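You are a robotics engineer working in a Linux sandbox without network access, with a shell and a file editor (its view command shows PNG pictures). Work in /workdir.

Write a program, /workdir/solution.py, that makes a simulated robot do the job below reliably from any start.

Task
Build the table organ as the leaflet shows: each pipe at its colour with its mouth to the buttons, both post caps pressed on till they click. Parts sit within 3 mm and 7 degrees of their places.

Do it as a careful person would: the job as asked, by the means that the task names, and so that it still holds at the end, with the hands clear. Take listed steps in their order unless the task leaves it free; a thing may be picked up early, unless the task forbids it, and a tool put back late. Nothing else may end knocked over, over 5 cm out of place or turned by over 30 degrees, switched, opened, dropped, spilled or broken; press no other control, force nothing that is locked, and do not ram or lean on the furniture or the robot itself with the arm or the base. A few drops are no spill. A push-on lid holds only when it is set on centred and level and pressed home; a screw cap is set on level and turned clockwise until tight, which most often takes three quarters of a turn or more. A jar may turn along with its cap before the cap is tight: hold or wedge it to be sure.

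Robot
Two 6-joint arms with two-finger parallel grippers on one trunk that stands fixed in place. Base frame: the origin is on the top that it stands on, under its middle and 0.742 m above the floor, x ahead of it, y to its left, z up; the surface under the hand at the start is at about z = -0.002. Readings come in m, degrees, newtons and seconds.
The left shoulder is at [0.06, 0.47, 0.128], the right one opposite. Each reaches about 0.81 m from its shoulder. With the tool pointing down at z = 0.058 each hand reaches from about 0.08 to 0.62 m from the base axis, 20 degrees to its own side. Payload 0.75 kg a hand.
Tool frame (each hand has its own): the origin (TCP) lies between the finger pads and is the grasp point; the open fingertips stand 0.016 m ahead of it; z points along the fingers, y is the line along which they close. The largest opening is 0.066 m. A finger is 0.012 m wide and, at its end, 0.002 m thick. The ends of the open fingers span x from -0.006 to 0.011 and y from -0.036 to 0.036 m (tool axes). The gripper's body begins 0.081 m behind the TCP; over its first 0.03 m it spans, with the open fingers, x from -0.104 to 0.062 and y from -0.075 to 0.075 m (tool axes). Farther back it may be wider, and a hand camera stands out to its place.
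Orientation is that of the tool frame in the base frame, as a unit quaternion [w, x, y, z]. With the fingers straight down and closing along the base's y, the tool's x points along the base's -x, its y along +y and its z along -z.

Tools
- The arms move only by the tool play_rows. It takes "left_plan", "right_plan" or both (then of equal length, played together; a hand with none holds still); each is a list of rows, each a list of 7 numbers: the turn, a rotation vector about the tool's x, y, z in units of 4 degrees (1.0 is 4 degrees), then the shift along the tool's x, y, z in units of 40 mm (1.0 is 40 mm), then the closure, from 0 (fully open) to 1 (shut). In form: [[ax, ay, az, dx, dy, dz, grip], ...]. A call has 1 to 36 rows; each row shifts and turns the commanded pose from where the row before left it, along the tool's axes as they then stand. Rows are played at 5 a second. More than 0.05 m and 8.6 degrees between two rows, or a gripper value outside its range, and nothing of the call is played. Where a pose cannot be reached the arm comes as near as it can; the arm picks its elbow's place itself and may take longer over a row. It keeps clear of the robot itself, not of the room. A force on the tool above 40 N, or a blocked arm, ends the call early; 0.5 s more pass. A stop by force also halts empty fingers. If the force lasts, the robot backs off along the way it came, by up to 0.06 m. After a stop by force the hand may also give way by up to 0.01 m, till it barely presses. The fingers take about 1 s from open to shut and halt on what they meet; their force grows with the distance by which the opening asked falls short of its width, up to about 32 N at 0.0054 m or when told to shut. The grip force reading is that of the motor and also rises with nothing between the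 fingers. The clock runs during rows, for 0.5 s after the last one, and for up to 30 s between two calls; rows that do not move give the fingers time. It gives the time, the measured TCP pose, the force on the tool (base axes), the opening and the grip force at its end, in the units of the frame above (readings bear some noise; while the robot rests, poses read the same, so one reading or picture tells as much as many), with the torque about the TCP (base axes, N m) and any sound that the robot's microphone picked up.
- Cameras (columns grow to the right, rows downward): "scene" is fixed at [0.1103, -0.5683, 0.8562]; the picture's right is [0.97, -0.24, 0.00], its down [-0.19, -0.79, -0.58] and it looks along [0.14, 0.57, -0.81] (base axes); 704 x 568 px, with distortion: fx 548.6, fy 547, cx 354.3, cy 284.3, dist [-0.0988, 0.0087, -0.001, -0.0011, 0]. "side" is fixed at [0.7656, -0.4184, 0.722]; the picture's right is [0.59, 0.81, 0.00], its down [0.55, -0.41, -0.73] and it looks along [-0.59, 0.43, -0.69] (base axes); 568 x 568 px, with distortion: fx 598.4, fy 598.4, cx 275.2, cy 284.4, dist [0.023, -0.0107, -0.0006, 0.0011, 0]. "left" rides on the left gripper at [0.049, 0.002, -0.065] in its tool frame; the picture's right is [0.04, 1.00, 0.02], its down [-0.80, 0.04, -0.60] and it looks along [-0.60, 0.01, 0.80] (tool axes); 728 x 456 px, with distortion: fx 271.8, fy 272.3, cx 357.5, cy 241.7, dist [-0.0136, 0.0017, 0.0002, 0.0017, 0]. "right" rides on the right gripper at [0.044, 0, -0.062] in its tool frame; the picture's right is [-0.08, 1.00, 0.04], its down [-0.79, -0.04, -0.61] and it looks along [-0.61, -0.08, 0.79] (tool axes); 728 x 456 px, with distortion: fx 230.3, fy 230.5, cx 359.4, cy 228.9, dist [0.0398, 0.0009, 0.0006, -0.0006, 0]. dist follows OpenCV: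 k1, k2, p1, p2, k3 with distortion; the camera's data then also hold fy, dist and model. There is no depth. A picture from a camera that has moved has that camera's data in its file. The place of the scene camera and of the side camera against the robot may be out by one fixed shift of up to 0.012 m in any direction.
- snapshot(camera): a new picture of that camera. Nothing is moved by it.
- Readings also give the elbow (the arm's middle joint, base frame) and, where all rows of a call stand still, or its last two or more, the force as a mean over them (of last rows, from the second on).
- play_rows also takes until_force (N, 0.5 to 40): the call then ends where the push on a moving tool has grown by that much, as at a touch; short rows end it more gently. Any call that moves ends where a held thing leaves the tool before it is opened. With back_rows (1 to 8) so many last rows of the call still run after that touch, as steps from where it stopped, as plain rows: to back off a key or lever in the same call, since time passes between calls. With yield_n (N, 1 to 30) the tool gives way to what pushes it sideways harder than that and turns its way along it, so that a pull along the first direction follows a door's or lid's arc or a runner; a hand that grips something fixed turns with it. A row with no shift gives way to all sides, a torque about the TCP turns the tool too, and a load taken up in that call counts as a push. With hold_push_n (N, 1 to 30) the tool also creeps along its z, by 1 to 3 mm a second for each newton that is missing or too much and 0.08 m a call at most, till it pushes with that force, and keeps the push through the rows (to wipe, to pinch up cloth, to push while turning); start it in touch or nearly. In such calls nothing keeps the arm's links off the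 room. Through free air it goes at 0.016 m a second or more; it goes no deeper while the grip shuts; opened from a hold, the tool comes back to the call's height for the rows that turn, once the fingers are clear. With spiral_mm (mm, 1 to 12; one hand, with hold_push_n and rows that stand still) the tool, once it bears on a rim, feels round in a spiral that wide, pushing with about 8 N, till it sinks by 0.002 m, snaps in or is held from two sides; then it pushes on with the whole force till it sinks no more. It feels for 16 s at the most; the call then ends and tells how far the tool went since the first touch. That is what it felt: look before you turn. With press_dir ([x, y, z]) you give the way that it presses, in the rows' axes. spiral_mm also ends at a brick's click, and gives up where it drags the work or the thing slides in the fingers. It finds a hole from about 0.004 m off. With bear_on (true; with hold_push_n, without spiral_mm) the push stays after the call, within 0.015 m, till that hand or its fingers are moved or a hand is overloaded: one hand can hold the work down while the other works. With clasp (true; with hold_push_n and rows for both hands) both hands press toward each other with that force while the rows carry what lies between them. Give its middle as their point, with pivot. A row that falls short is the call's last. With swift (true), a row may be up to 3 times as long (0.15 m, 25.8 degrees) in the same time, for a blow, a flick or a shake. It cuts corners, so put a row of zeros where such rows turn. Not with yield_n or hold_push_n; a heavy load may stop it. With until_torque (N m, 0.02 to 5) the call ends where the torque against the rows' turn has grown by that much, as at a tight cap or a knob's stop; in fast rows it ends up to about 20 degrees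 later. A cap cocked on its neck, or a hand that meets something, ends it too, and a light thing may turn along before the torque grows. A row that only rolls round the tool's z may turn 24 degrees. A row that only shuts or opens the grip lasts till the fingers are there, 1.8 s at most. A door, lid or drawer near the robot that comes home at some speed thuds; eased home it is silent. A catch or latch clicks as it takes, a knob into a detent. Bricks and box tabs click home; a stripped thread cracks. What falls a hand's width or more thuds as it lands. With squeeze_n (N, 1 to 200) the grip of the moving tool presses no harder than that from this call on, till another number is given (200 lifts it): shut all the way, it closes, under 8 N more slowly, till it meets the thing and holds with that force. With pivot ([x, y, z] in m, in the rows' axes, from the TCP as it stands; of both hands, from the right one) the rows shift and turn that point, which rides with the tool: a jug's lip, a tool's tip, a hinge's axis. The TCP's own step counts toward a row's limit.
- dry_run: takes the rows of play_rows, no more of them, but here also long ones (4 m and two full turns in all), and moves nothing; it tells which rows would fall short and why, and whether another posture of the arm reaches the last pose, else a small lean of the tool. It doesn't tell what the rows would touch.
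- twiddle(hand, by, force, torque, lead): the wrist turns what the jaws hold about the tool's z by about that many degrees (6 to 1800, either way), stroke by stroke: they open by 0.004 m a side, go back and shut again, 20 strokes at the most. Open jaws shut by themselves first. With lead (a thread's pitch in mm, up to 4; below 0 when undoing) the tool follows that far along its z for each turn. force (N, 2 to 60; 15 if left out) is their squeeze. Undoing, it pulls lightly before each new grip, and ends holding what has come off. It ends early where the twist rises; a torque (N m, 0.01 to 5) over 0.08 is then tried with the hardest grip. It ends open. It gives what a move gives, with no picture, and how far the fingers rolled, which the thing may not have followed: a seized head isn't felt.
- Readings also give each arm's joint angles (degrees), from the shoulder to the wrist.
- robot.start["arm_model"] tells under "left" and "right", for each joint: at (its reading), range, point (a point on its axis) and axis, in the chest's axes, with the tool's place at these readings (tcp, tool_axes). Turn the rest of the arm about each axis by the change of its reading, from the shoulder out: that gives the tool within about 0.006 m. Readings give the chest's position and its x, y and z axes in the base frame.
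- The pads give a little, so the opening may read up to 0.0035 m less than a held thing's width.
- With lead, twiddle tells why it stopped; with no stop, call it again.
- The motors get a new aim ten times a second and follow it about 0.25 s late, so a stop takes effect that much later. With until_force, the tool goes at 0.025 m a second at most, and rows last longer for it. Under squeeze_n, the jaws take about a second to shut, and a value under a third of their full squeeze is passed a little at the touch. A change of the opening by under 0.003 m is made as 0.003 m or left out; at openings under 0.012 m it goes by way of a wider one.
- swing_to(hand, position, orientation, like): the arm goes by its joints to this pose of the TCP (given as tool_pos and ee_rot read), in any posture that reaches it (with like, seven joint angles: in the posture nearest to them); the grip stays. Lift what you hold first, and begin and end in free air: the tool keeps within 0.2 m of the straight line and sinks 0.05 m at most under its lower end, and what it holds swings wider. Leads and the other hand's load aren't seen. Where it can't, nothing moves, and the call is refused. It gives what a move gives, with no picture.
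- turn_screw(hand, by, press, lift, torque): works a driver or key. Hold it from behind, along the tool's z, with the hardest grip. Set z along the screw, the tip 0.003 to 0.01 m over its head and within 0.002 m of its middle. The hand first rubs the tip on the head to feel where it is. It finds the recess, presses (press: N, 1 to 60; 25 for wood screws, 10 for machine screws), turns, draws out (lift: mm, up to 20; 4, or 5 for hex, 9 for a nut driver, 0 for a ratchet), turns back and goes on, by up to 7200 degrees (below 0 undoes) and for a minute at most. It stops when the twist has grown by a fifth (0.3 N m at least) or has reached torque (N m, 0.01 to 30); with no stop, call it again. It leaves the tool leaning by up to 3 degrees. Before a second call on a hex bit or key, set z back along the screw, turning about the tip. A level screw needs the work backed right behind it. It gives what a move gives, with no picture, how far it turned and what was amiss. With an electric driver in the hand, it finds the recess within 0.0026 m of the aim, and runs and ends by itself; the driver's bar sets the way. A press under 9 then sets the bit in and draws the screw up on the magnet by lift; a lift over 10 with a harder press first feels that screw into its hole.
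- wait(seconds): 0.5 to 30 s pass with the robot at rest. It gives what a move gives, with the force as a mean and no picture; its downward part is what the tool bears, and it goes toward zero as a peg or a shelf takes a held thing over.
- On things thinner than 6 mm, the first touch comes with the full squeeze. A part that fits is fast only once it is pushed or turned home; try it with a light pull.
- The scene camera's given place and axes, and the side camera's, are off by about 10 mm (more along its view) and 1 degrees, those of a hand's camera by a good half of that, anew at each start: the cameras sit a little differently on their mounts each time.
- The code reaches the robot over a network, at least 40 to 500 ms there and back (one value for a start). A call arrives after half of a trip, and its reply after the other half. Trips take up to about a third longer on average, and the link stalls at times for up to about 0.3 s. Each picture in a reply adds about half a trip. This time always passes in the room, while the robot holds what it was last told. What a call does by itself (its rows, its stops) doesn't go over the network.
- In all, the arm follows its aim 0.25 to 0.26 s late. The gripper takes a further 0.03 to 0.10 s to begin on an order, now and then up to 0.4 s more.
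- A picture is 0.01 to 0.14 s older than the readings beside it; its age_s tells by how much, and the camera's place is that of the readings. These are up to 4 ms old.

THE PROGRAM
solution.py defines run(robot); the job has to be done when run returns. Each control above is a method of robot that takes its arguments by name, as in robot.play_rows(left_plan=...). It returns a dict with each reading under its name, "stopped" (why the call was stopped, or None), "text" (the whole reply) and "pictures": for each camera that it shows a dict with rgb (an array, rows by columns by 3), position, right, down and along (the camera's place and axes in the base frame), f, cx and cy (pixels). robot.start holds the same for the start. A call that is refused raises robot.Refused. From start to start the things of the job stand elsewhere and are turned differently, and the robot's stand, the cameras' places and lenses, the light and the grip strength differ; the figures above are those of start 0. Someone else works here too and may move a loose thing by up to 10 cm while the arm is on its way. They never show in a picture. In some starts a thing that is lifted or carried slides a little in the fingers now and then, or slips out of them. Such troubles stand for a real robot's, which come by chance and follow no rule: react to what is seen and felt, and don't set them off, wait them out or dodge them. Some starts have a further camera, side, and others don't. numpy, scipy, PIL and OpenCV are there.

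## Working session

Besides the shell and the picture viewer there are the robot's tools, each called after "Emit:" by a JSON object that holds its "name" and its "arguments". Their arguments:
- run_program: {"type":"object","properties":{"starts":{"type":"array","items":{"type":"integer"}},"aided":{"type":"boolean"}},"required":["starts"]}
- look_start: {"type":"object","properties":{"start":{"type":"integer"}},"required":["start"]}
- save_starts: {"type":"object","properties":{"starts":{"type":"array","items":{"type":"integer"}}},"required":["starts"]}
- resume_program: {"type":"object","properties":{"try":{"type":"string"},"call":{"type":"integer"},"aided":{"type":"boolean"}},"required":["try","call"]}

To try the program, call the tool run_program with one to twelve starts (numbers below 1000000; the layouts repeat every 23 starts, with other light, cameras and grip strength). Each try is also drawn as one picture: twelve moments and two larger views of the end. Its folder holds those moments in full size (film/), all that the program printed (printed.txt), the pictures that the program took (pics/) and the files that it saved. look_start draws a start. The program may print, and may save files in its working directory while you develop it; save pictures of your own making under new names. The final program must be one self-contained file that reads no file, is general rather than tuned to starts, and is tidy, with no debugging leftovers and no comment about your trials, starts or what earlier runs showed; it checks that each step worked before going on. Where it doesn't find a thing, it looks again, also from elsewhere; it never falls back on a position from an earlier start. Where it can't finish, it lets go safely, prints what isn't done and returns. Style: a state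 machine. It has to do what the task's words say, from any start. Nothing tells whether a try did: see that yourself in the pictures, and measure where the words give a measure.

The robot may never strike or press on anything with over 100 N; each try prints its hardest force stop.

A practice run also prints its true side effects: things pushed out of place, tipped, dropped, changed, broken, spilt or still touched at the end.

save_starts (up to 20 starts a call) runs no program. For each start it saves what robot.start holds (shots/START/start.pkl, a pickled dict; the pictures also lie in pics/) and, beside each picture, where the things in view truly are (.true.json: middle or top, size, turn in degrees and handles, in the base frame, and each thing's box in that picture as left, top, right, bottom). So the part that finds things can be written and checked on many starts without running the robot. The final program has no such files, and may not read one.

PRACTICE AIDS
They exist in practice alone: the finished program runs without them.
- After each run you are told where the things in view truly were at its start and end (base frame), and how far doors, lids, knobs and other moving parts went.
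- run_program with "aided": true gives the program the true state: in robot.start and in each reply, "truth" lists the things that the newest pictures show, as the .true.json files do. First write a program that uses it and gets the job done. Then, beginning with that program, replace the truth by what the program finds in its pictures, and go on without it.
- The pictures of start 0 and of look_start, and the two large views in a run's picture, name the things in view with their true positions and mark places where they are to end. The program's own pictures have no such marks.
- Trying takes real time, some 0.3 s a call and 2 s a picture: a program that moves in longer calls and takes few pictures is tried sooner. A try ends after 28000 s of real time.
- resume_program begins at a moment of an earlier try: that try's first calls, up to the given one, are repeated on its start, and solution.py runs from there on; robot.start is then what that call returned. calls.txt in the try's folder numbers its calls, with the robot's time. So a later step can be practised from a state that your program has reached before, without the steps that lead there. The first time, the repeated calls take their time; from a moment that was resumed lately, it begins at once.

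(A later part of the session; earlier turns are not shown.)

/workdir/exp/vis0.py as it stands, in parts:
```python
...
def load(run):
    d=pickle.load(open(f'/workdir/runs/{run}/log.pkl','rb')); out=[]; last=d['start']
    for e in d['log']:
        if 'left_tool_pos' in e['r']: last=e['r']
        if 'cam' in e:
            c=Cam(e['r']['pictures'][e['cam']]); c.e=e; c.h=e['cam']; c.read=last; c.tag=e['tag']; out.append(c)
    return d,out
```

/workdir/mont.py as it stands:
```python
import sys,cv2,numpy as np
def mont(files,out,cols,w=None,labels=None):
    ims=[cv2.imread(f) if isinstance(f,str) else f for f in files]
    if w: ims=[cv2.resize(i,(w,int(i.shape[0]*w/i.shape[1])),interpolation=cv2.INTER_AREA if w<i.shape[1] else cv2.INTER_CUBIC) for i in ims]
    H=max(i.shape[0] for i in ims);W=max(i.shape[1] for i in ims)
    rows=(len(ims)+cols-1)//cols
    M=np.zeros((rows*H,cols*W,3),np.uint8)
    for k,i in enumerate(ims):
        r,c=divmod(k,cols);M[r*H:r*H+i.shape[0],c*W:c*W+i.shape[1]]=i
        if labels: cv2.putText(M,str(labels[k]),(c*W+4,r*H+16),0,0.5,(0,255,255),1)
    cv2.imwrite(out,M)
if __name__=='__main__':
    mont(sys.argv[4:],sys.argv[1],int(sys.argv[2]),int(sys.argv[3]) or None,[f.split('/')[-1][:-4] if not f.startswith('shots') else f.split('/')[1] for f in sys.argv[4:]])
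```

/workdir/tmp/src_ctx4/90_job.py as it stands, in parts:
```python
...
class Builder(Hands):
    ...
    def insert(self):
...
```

View /workdir/tmp/m037.png

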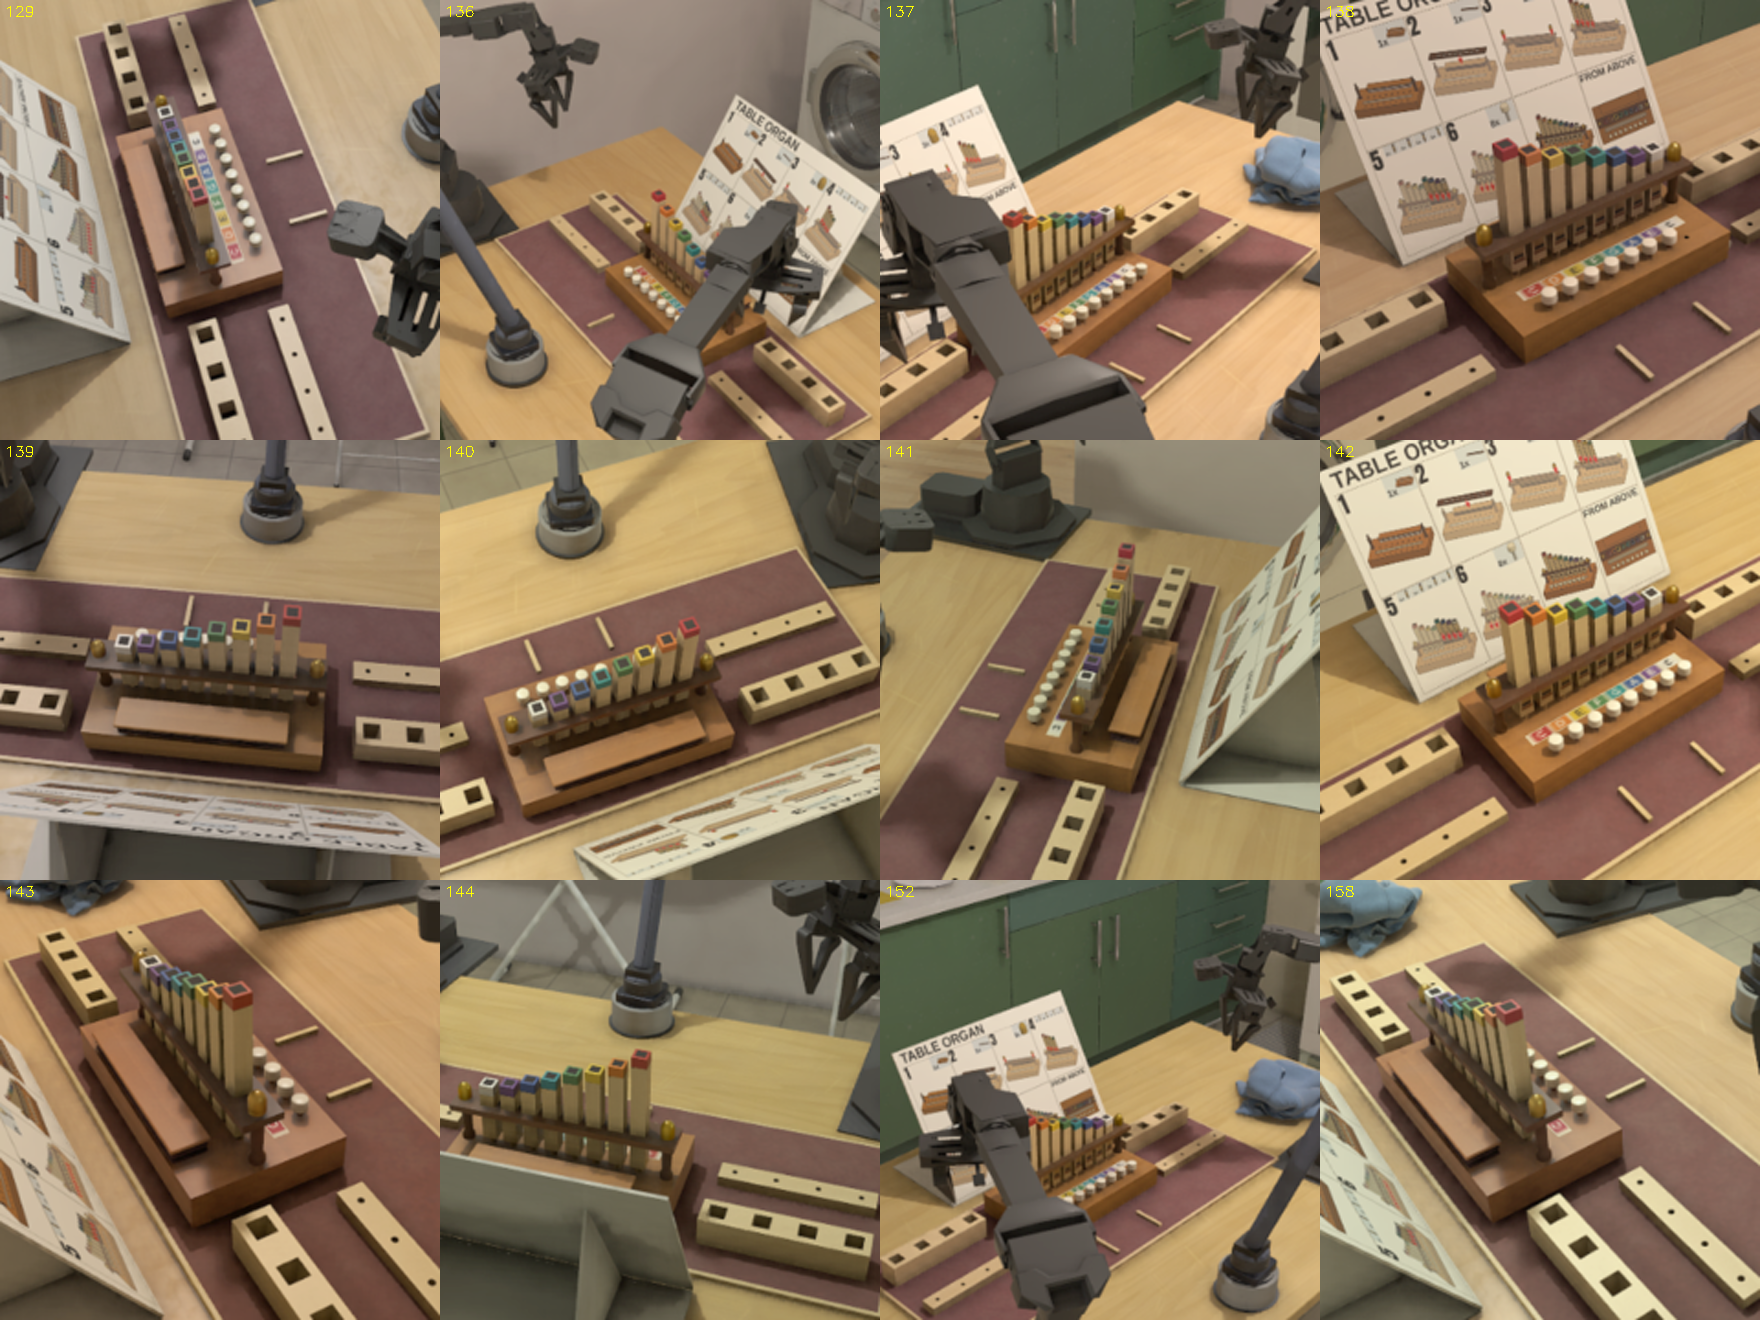

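View /workdir/runs/037_start138/film.png

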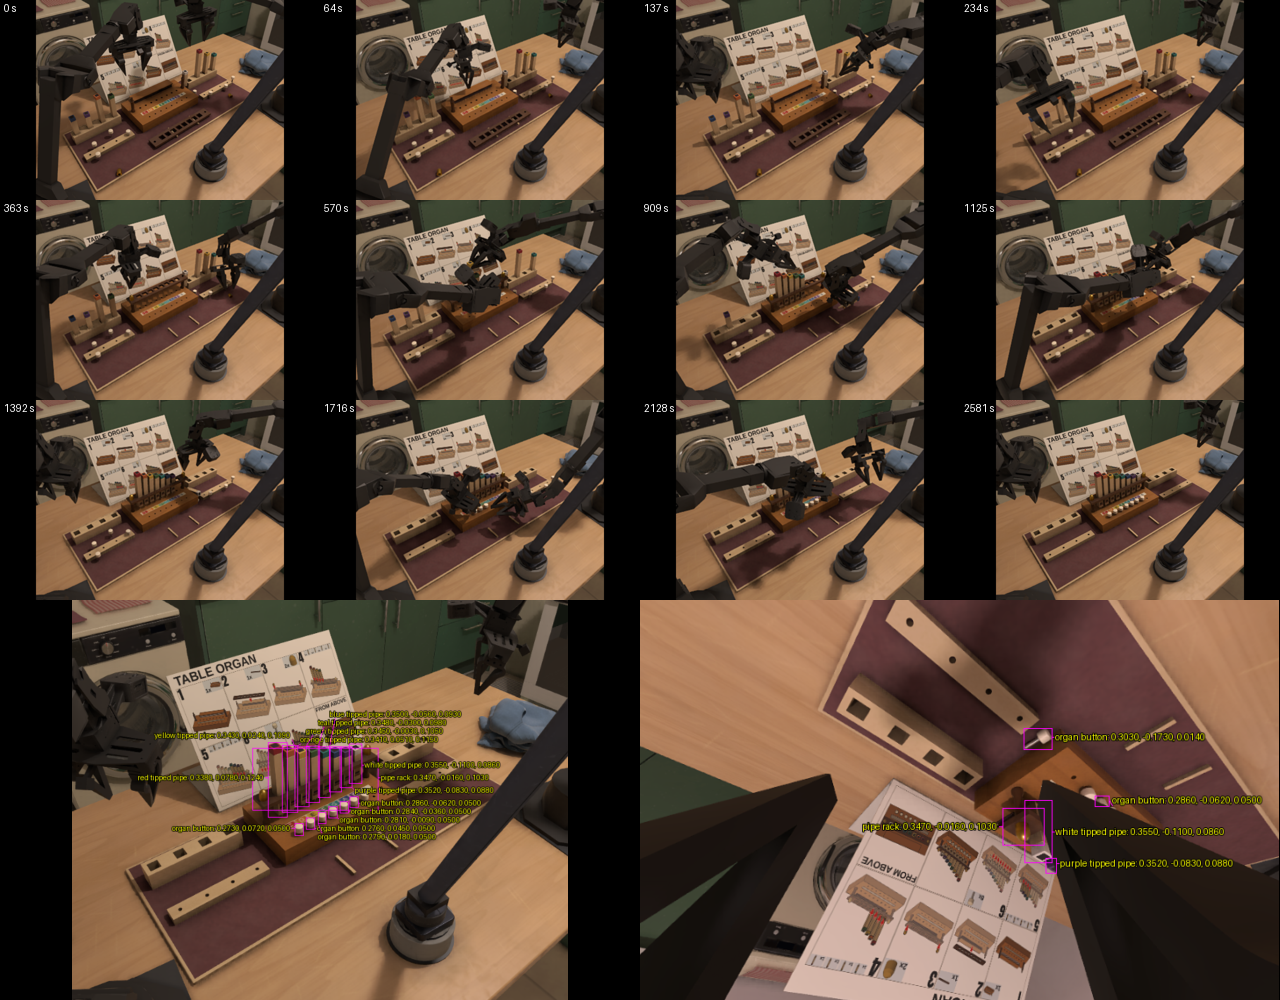

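```bash
cd /workdir; ls runs/037_start138/pics | wc -l; ls runs/037_start138/pics | grep png | head -400 | tr '\n' ' '; echo; head -30 runs/037_start138/calls.txt; wc -l runs/037_start138/calls.txt
```

```text
802
000_left.png 000_right.png 000_scene.png 000_side.png 002_left.png 003_right.png 011_left.png 015_left.png 019_left.png 023_left.png 027_left.png 031_left.png 035_left.png 039_left.png 042_left.png 046_left.png 050_left.png 053_left.png 057_left.png 063_right.png 067_right.png 070_right.png 074_right.png 078_right.png 083_right.png 087_right.png 090_right.png 094_right.png 097_right.png 1004_right.png 1005_left.png 1008_left.png 1009_right.png 1013_right.png 1018_right.png 101_right.png 1021_right.png 1025_left.png 1027_right.png 1028_left.png 1035_right.png 1036_left.png 1039_left.png 1040_right.png 1044_right.png 1049_right.png 104_right.png 1052_right.png 1056_right.png 1059_right.png 1063_right.png 1066_right.png 1070_right.png 1073_right.png 1076_right.png 1079_right.png 1082_right.png 1085_right.png 1088_right.png 108_right.png 1091_right.png 1095_right.png 1098_right.png 1101_right.png 1107_right.png 1110_right.png 1113_right.png 1116_right.png 1119_right.png 111_right.png 1122_right.png 1125_right.png 1128_right.png 1131_right.png 1134_right.png 1137_left.png 1140_right.png 1143_right.png 1147_right.png 114_right.png 1150_left.png 1154_left.png 1157_left.png 1160_right.png 1164_left.png 1167_left.png 1170_right.png 1173_left.png 1176_left.png 1179_left.png 1182_left.png 1185_left.png 1188_right.png 118_right.png 1191_right.png 1194_left.png 1197_right.png 1200_right.png 1203_left.png 1206_left.png 1210_left.png 1213_left.png 1216_left.png 1219_left.png 121_right.png 1223_left.png 1226_right.png 1229_right.png 1232_right.png 1235_right.png 1238_right.png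 1241_right.png 1244_right.png 1247_left.png 1252_right.png 1255_right.png 1258_right.png 1261_left.png 1265_right.png 1268_right.png 1271_right.png 1274_right.png 1277_left.png 127_left.png 1280_left.png 1283_left.png 1286_right.png 1289_right.png 1292_left.png 1295_left.png 1298_left.png 1301_left.png 1304_left.png 1307_right.png 130_left.png 1311_right.png 1314_right.png 1318_right.png 1321_right.png 1325_right.png 1330_right.png 1334_right.png 1337_right.png 1341_right.png 1344_right.png 1348_right.png 134_left.png 1351_right.png 1355_right.png 1358_right.png 1363_left.png 1366_left.png 1371_right.png 1374_right.png 137_left.png 140_left.png 145_right.png 151_right.png 154_right.png 157_left.png 159_right.png 160_left.png 167_right.png 168_left.png 171_left.png 172_right.png 177_left.png 183_left.png 186_left.png 190_right.png 192_left.png 193_right.png 201_left.png 202_right.png 205_left.png 206_right.png 212_left.png 226_right.png 231_right.png 234_right.png 239_left.png 241_right.png 242_left.png 249_right.png 250_left.png 253_left.png 254_right.png 260_right.png 273_left.png 277_left.png 283_left.png 288_left.png 293_right.png 296_right.png 298_left.png 299_right.png 306_left.png 307_right.png 310_left.png 311_right.png 314_right.png 319_right.png 325_right.png 330_right.png 334_left.png 337_left.png 339_right.png 340_left.png 347_right.png 348_left.png 354_right.png 355_left.png 358_left.png 359_right.png 365_left.png 370_left.png 373_left.png 378_right.png 381_right.png 383_left.png 384_right.png 391_left.png 392_right.png 399_left.png 400_right.png 403_left.png 404_right.png 409_right.png 414_right.png 421_right.png 425_left.png 429_left.png 432_right.png 433_left.png 440_right.png 441_left.png 444_left.png 445_right.png 449_right.png 452_right.png 457_right.png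 462_right.png 466_right.png 469_left.png 471_right.png 472_left.png 478_right.png 479_left.png 485_right.png 486_left.png 489_left.png 490_right.png 494_left.png 498_left.png 503_left.png 506_left.png 510_right.png 516_right.png 526_right.png 531_right.png 534_right.png 538_left.png 543_left.png 545_right.png 546_left.png 552_right.png 553_left.png 556_left.png 557_right.png 560_left.png 564_left.png 569_left.png 573_left.png 577_right.png 583_right.png 592_right.png 597_right.png 601_right.png 605_left.png 607_right.png 608_left.png 614_right.png 615_left.png 621_right.png 622_left.png 626_left.png 627_right.png 631_right.png 637_right.png 640_right.png 643_right.png 647_right.png 652_right.png 655_right.png 659_right.png 663_right.png 667_right.png 670_right.png 673_right.png 677_right.png 682_right.png 685_right.png 688_right.png 691_right.png 695_right.png 698_right.png 701_right.png 704_right.png 707_right.png 710_right.png 713_right.png 716_right.png 719_right.png 722_right.png 727_right.png 730_right.png 734_right.png 739_right.png 742_right.png 745_right.png 748_right.png 752_right.png 755_right.png 759_right.png 764_right.png 768_right.png 771_right.png 774_right.png 777_right.png 780_right.png 783_right.png 786_right.png 789_right.png 792_right.png 796_right.png 801_right.png 804_right.png 809_left.png 812_left.png 814_right.png 815_left.png 821_right.png 822_left.png 825_left.png 826_right.png 830_left.png 835_left.png 838_left.png 842_right.png 844_left.png 845_right.png 852_left.png 853_right.png 856_left.png 857_right.png 861_left.png 866_left.png 869_left.png 872_right.png 874_left.png 875_right.png 881_left.png 882_right.png 885_left.png 886_right.png 891_left.png 896_left.png 899_left.png 902_right.png 904_left.png 905_right.png 911_left.png 912_right.png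 915_left.png 916_right.png 920_left.png 925_left.png 928_left.png 931_right.png 933_left.png 934_right.png 941_left.png 942_right.png 945_left.png 946_right.png 950_right.png 955_right.png 960_right.png 965_left.png 967_right.png 968_left.png 974_right.png 975_left.png 978_left.png 979_right.png 983_right.png 989_right.png 992_right.png 995_left.png 997_right.png 
1 1.6 s wait
2 1.7 s snapshot
3 1.8 s snapshot
4 2.6 s swing_to
5 5.2 s play_rows
6 6.0 s swing_to
7 6.8 s swing_to
8 8.5 s play_rows
9 9.3 s swing_to
10 9.4 s snapshot
11 17.7 s play_rows
12 18.5 s swing_to
13 18.6 s snapshot
14 28.7 s play_rows
15 29.5 s swing_to
16 29.6 s snapshot
17 37.8 s play_rows
18 38.5 s swing_to
19 38.6 s snapshot
20 44.5 s play_rows
21 45.3 s swing_to
22 45.3 s snapshot
23 53.2 s play_rows
24 54.0 s swing_to
25 54.1 s snapshot
26 58.0 s play_rows
27 58.8 s swing_to
28 58.9 s snapshot
29 64.1 s play_rows
30 64.9 s swing_to
1309 runs/037_start138/calls.txt
```

```bash
cd /workdir; cat > tmp/z.py <<'E'
import sys,glob,cv2,numpy as np; sys.path.insert(0,'/workdir')
from mont import mont
ims=[];lab=[]
for f in sorted(glob.glob('/workdir/runs/037_start138/film/*')):
    I=cv2.imread(f); ims.append((255*(I[120:340,400:640]/255.)**.75).astype(np.uint8)); lab.append(f.split('/')[-1])
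mont(ims,'/workdir/tmp/m.png',4,440,lab)
E
python3 tmp/z.py
```

```text
(no output)
```

View /workdir/tmp/m.png

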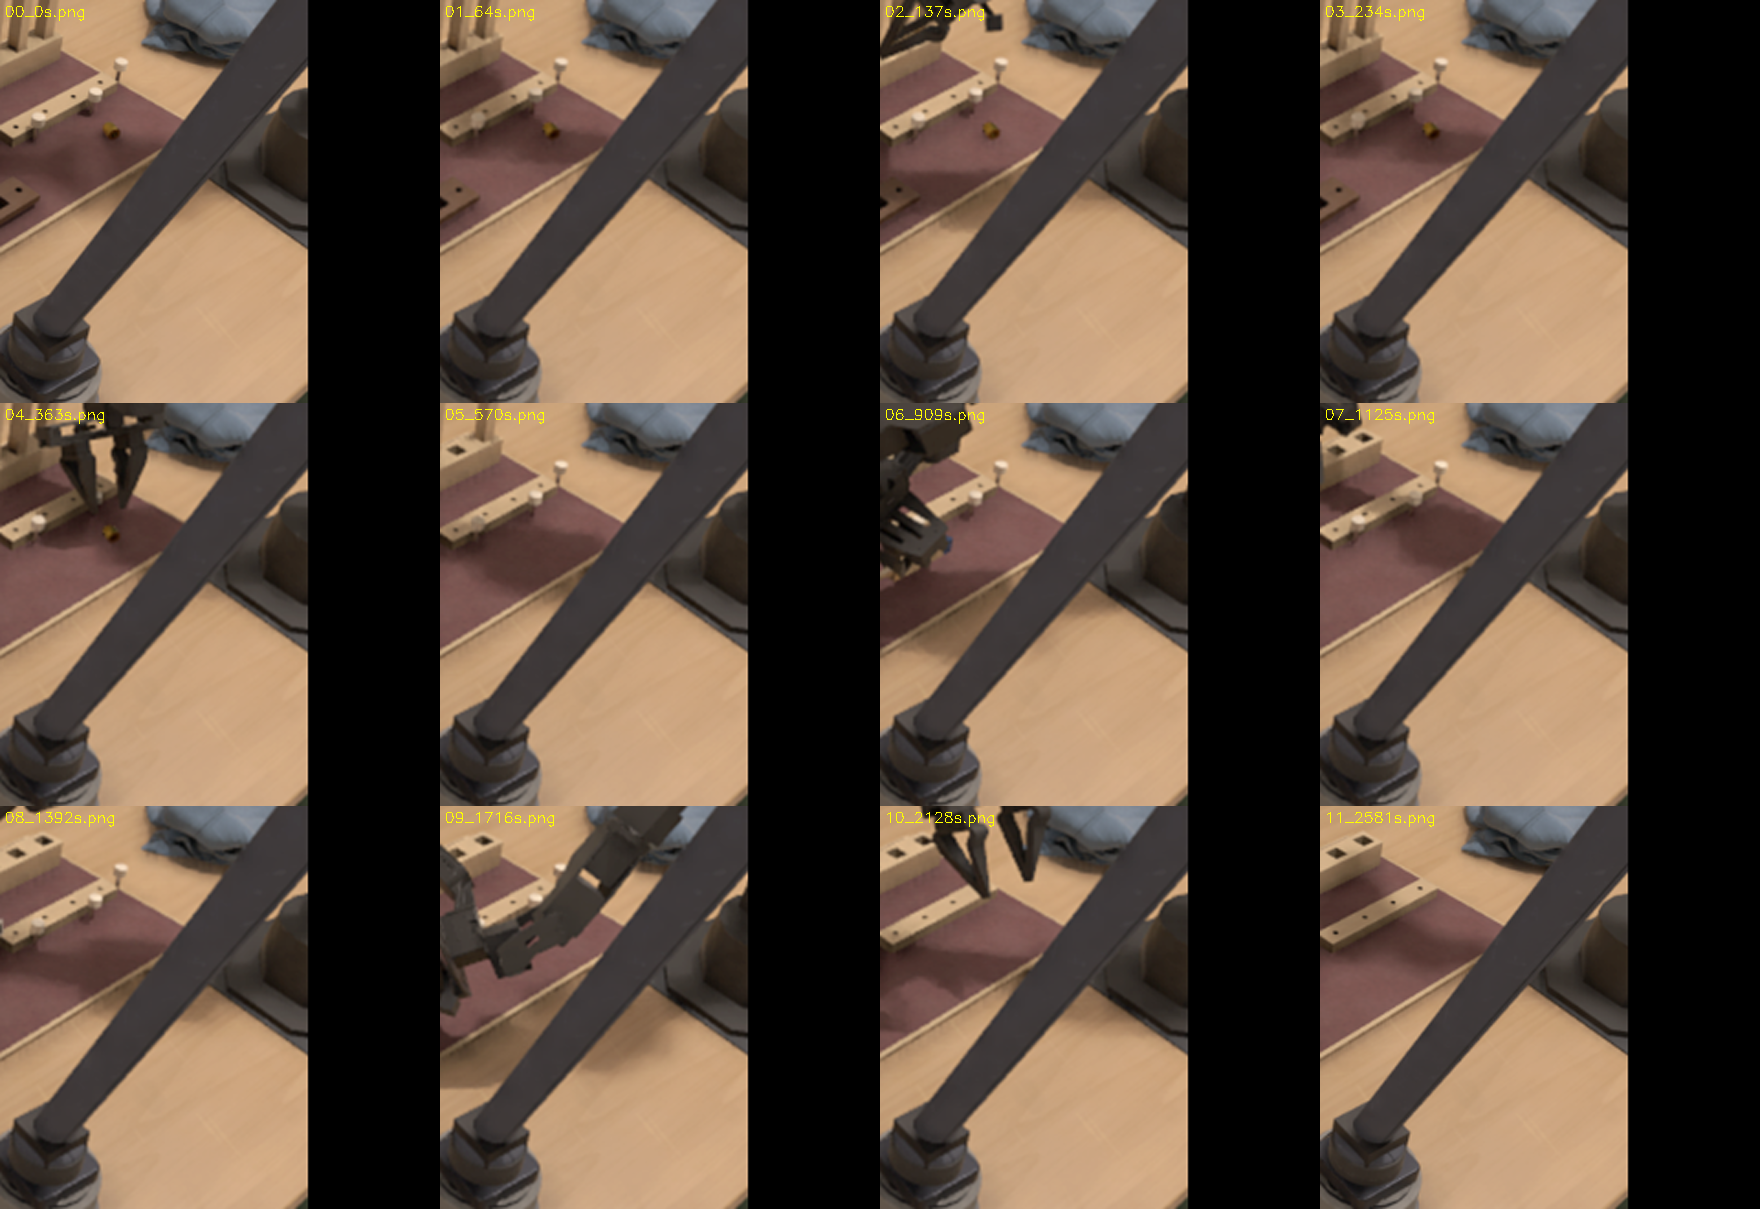

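```bash
cd /workdir/runs/037_start138/pics; python3 ../../../mont.py /workdir/tmp/m.png 4 480 000_right.png 104_right.png 111_right.png 577_right.png 583_right.png 631_right.png 637_right.png 640_right.png 643_right.png 677_right.png 682_right.png 727_right.png 734_right.png 764_right.png 796_right.png 801_right.png 804_right.png 950_right.png 983_right.png 1013_right.png
```

```text
(no output)
```

View /workdir/tmp/m.png

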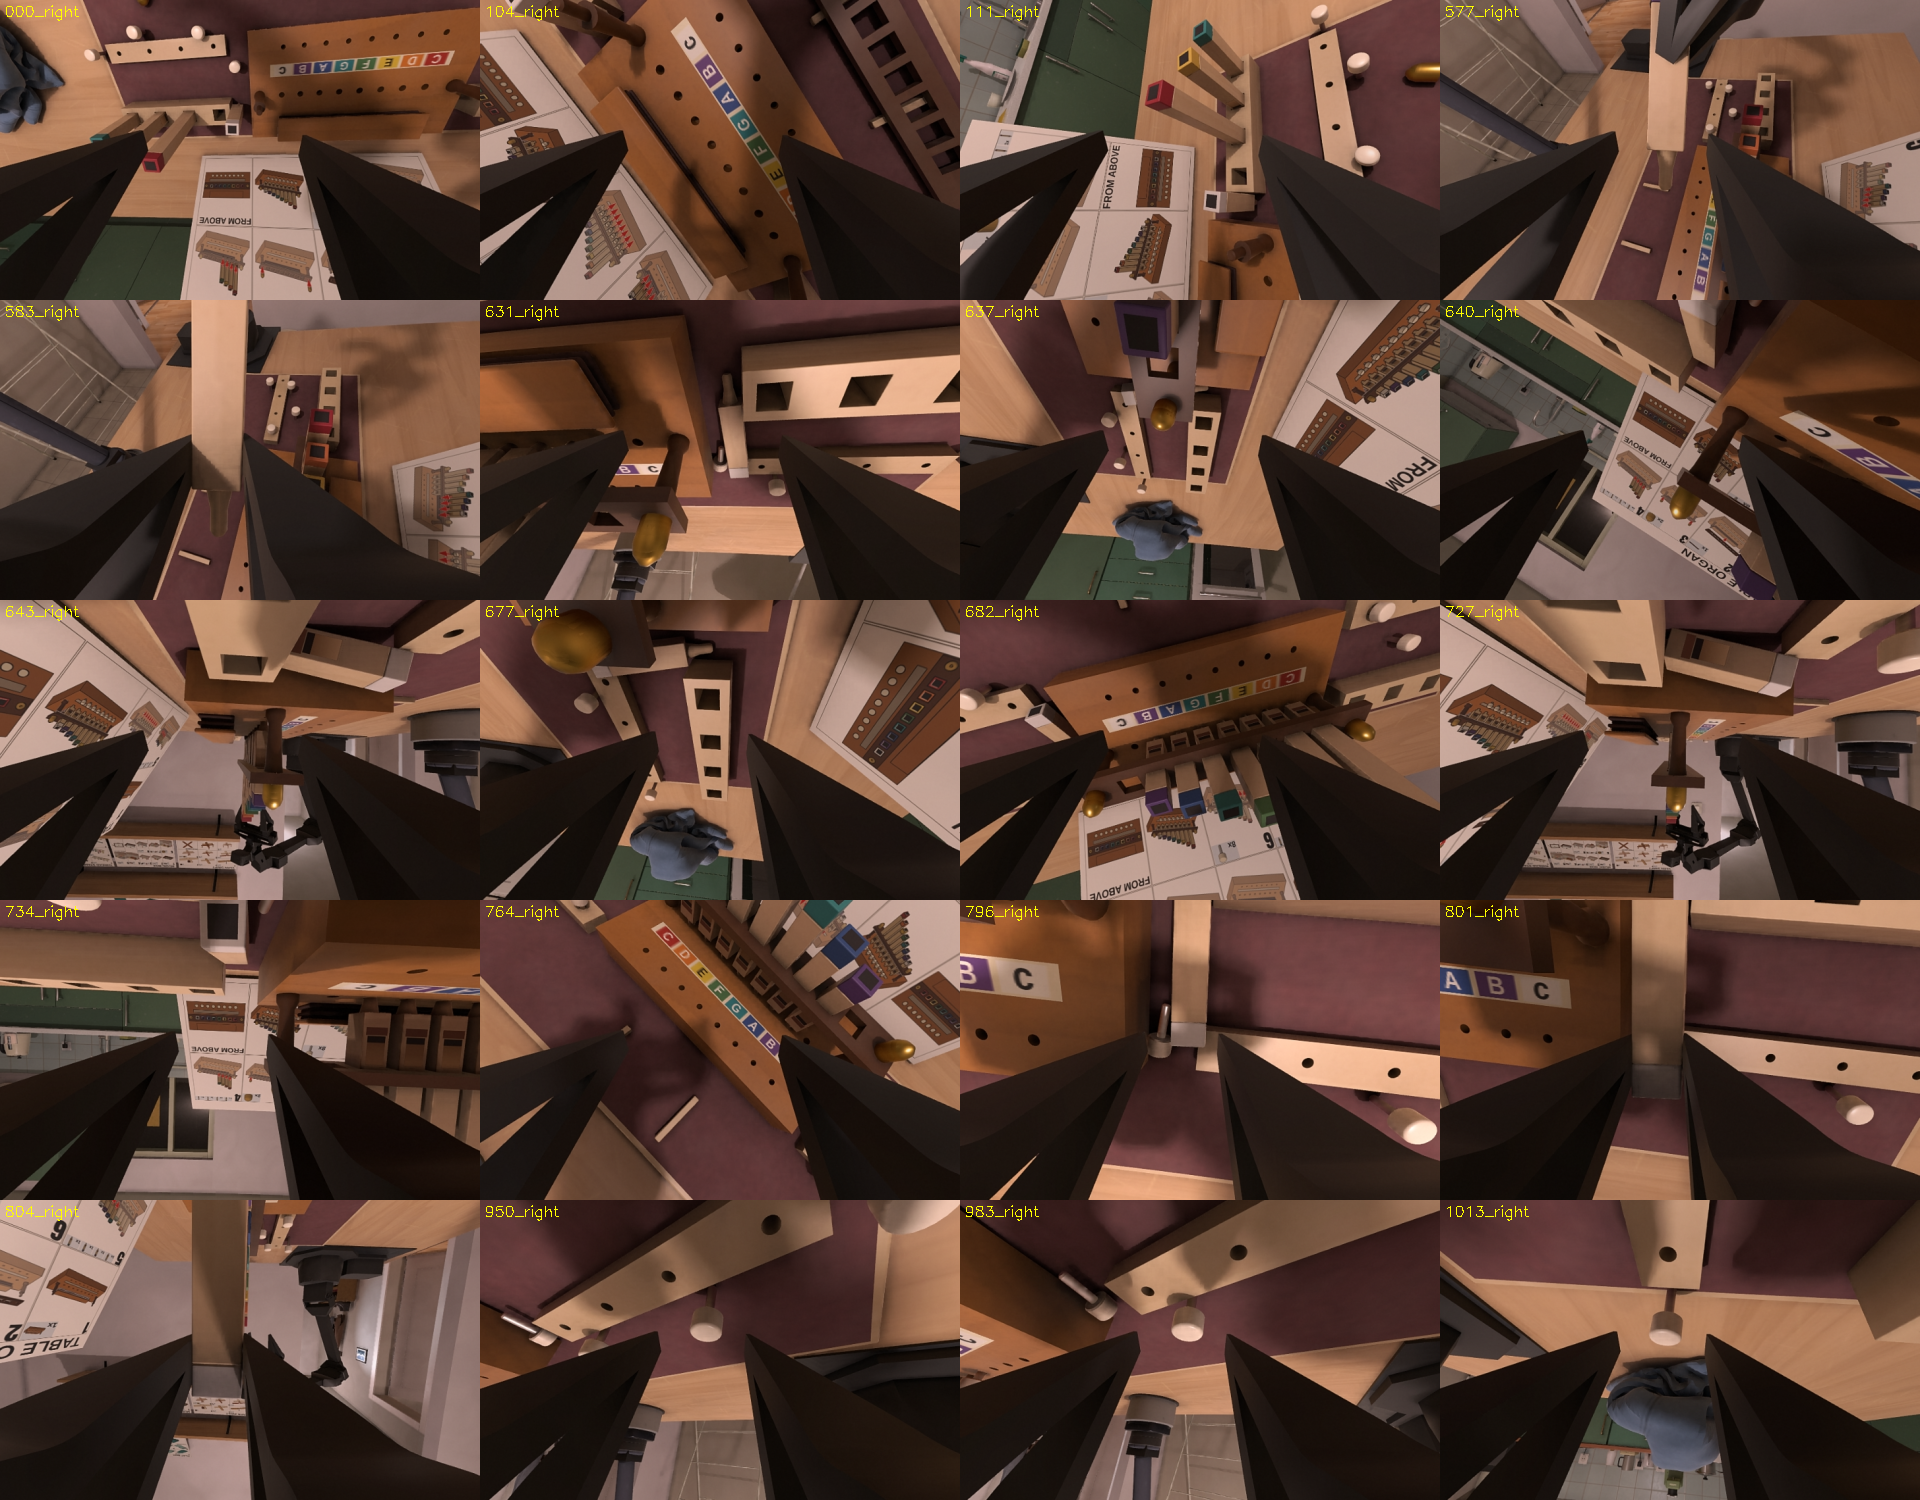

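```bash
cd /workdir; cat > tmp/z.py <<'E'
import sys,glob,cv2,json,numpy as np; sys.path.insert(0,'/workdir')
from mont import mont
P=np.array([0.37,-0.178,0.05])
ims=[];lab=[]
fs=sorted(glob.glob('/workdir/runs/037_start138/pics/*.png'),key=lambda f:int(f.split('/')[-1].split('_')[0]))
for f in fs:
    n=int(f.split('/')[-1].split('_')[0])
    if n>631 or n<105: continue
    j=json.load(open(f[:-4]+'.json'))
    d=P-np.array(j['position']); z=d@j['along']
    if z<0.03: continue
    fx=j.get('f',j.get('fx'))
    u=j['cx']+fx*(d@j['right'])/z; v=j['cy']+fx*(d@j['down'])/z
    if not(20<u<708 and 10<v<250): continue
    I=cv2.imread(f); r=int(max(30,fx*0.08/z)); I=cv2.copyMakeBorder(I,r,r,r,r,0)
    c=I[int(v):int(v)+2*r,int(u):int(u)+2*r]
    ims.append(cv2.resize((255*(c/255.)**.7).astype(np.uint8),(240,240))); lab.append(f.split('/')[-1][:-4])
print(len(ims))
mont(ims,'/workdir/tmp/m.png',8,240,lab)
E
python3 tmp/z.py
```

```text
34
```

View /workdir/tmp/m.png

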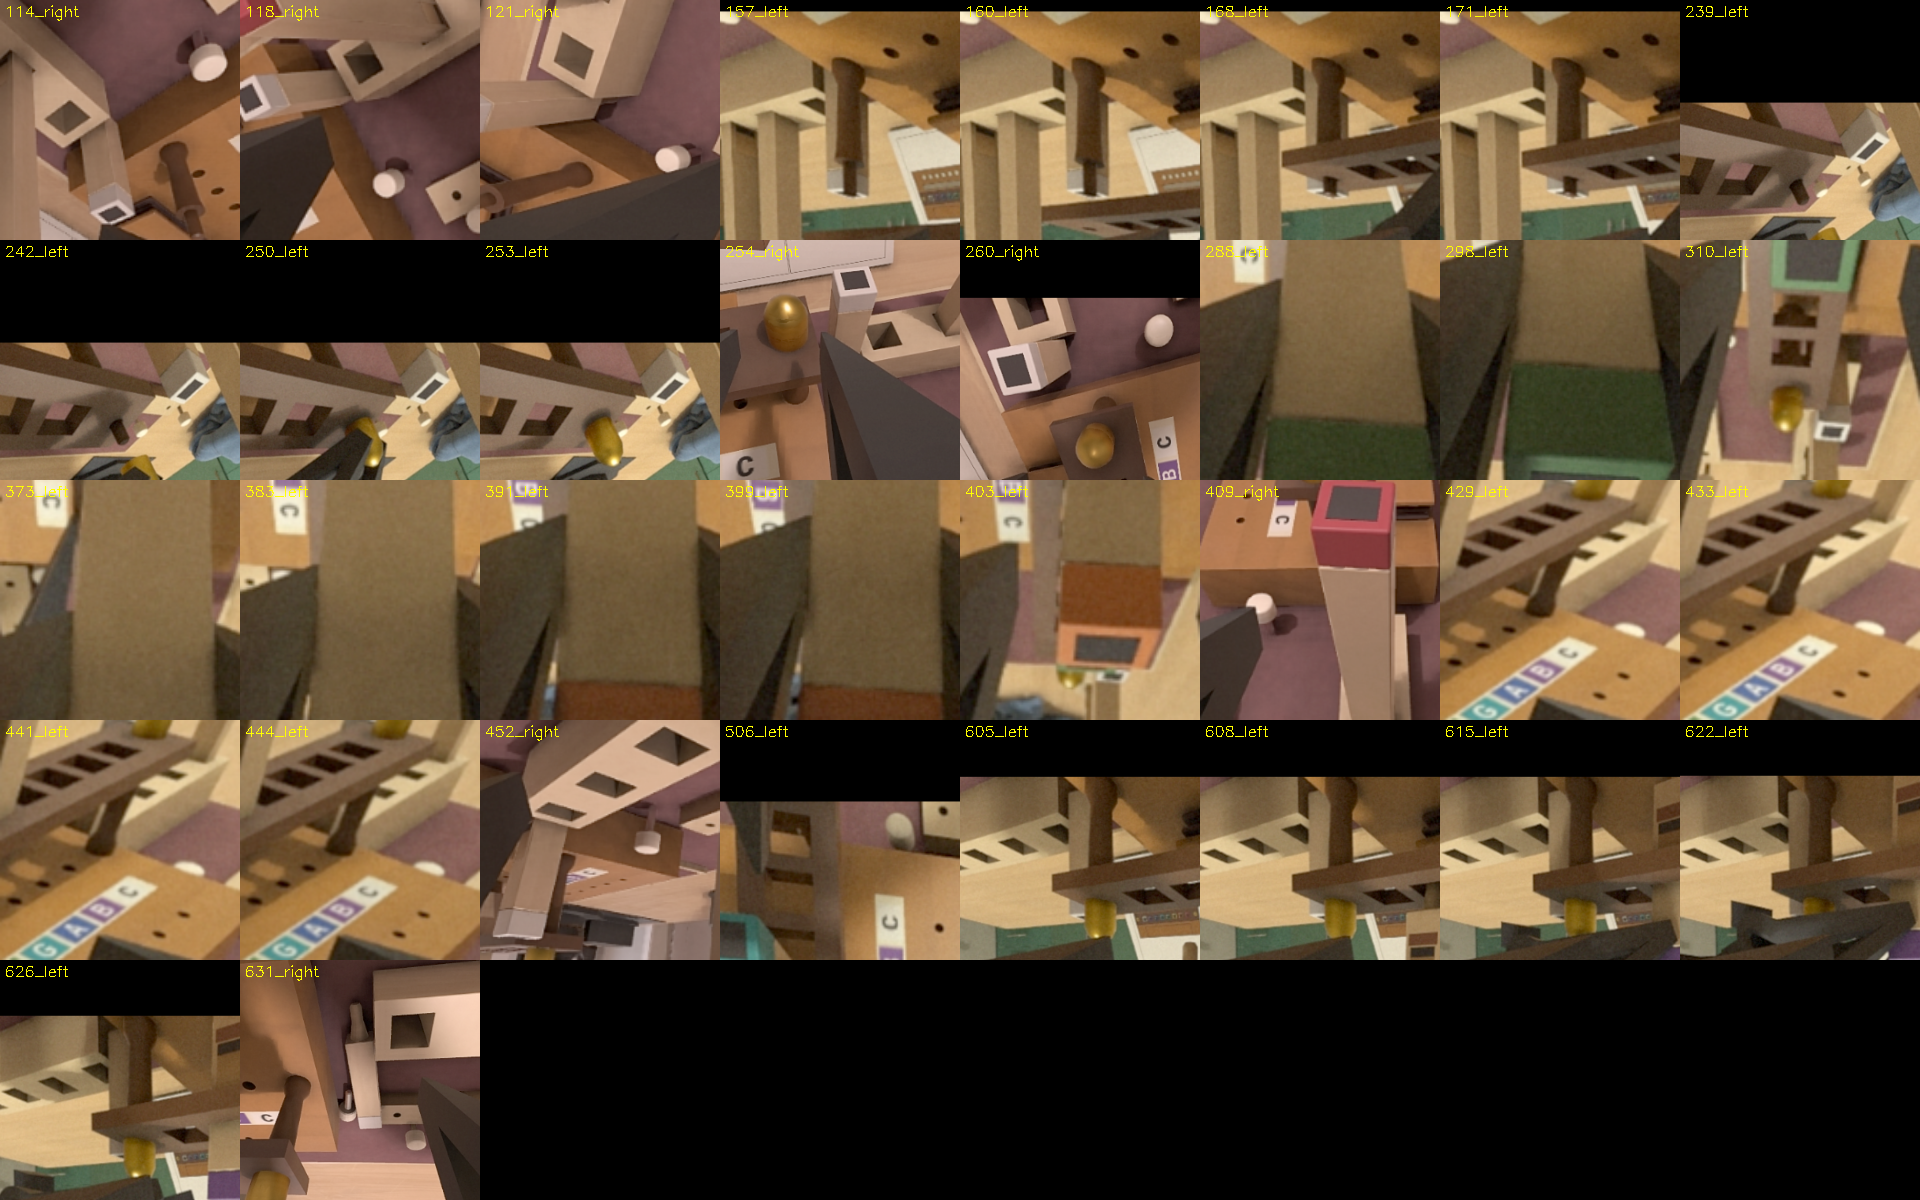

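```bash
cd /workdir/runs/037_start138/pics; python3 ../../../mont.py /workdir/tmp/m.png 3 640 605_left.png 615_left.png 622_left.png 626_left.png 614_right.png 621_right.png 627_right.png 631_right.png 597_right.png; for f in 621_right 627_right 631_right; do cat $f.json | tr -d ' \n'; echo; done; sed -n 570,615p ../calls.txt | tr '\n' ';'
```

```text
{"position":[0.3536,-0.1805,0.1074],"right":[-0.9998,0.0165,-0.0143],"down":[-0.0165,-0.1411,0.9898],"along":[0.0143,0.9899,0.1413],"f":294.8,"cx":362.2,"cy":215.3,"fy":294.8,"dist":[0.0385,-0.0116,0.0021,0.0015,0],"model":"radial","age_s":0.033}
{"position":[0.355,-0.2145,0.1228],"right":[-0.9998,0.0176,-0.0156],"down":[-0.0179,-0.1446,0.9894],"along":[0.0151,0.9893,0.145],"f":294.8,"cx":362.2,"cy":215.3,"fy":294.8,"dist":[0.0385,-0.0116,0.0021,0.0015,0],"model":"radial","age_s":0.039}
{"position":[0.4793,-0.1785,0.1594],"right":[-0.0137,-0.997,-0.0762],"down":[-0.6917,-0.0456,0.7208],"along":[-0.7222,0.0626,-0.689],"f":294.8,"cx":362.2,"cy":215.3,"fy":294.8,"dist":[0.0385,-0.0116,0.0021,0.0015,0],"model":"radial","age_s":0.039}
570 1121.5 s snapshot;571 1121.8 s snapshot;572 1123.2 s play_rows;573 1125.2 s play_rows;574 1125.2 s snapshot;575 1125.4 s snapshot;576 1131.0 s play_rows;577 1131.8 s swing_to;578 1133.3 s play_rows;579 1133.4 s snapshot;580 1137.5 s play_rows;581 1138.3 s swing_to;582 1146.2 s play_rows;583 1147.4 s play_rows;584 1148.2 s swing_to;585 1148.3 s snapshot;586 1153.1 s play_rows;587 1153.9 s swing_to;588 1154.0 s snapshot;589 1160.8 s play_rows;590 1161.5 s swing_to;591 1161.6 s snapshot;592 1163.6 s play_rows;593 1166.6 s play_rows;594 1167.4 s swing_to;595 1167.5 s snapshot;596 1169.3 s wait;597 1173.5 s play_rows;598 1174.3 s swing_to;599 1175.7 s play_rows;600 1175.8 s snapshot;601 1181.3 s play_rows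;602 1182.1 s swing_to;603 1182.1 s snapshot;604 1184.7 s play_rows;605 1185.5 s swing_to;606 1185.6 s snapshot;607 1193.7 s play_rows;608 1196.1 s play_rows;609 1196.8 s swing_to;610 1197.2 s snapshot;611 1205.2 s play_rows;612 1206.6 s play_rows;613 1207.4 s swing_to;614 1207.4 s snapshot;615 1211.8 s play_rows;
```

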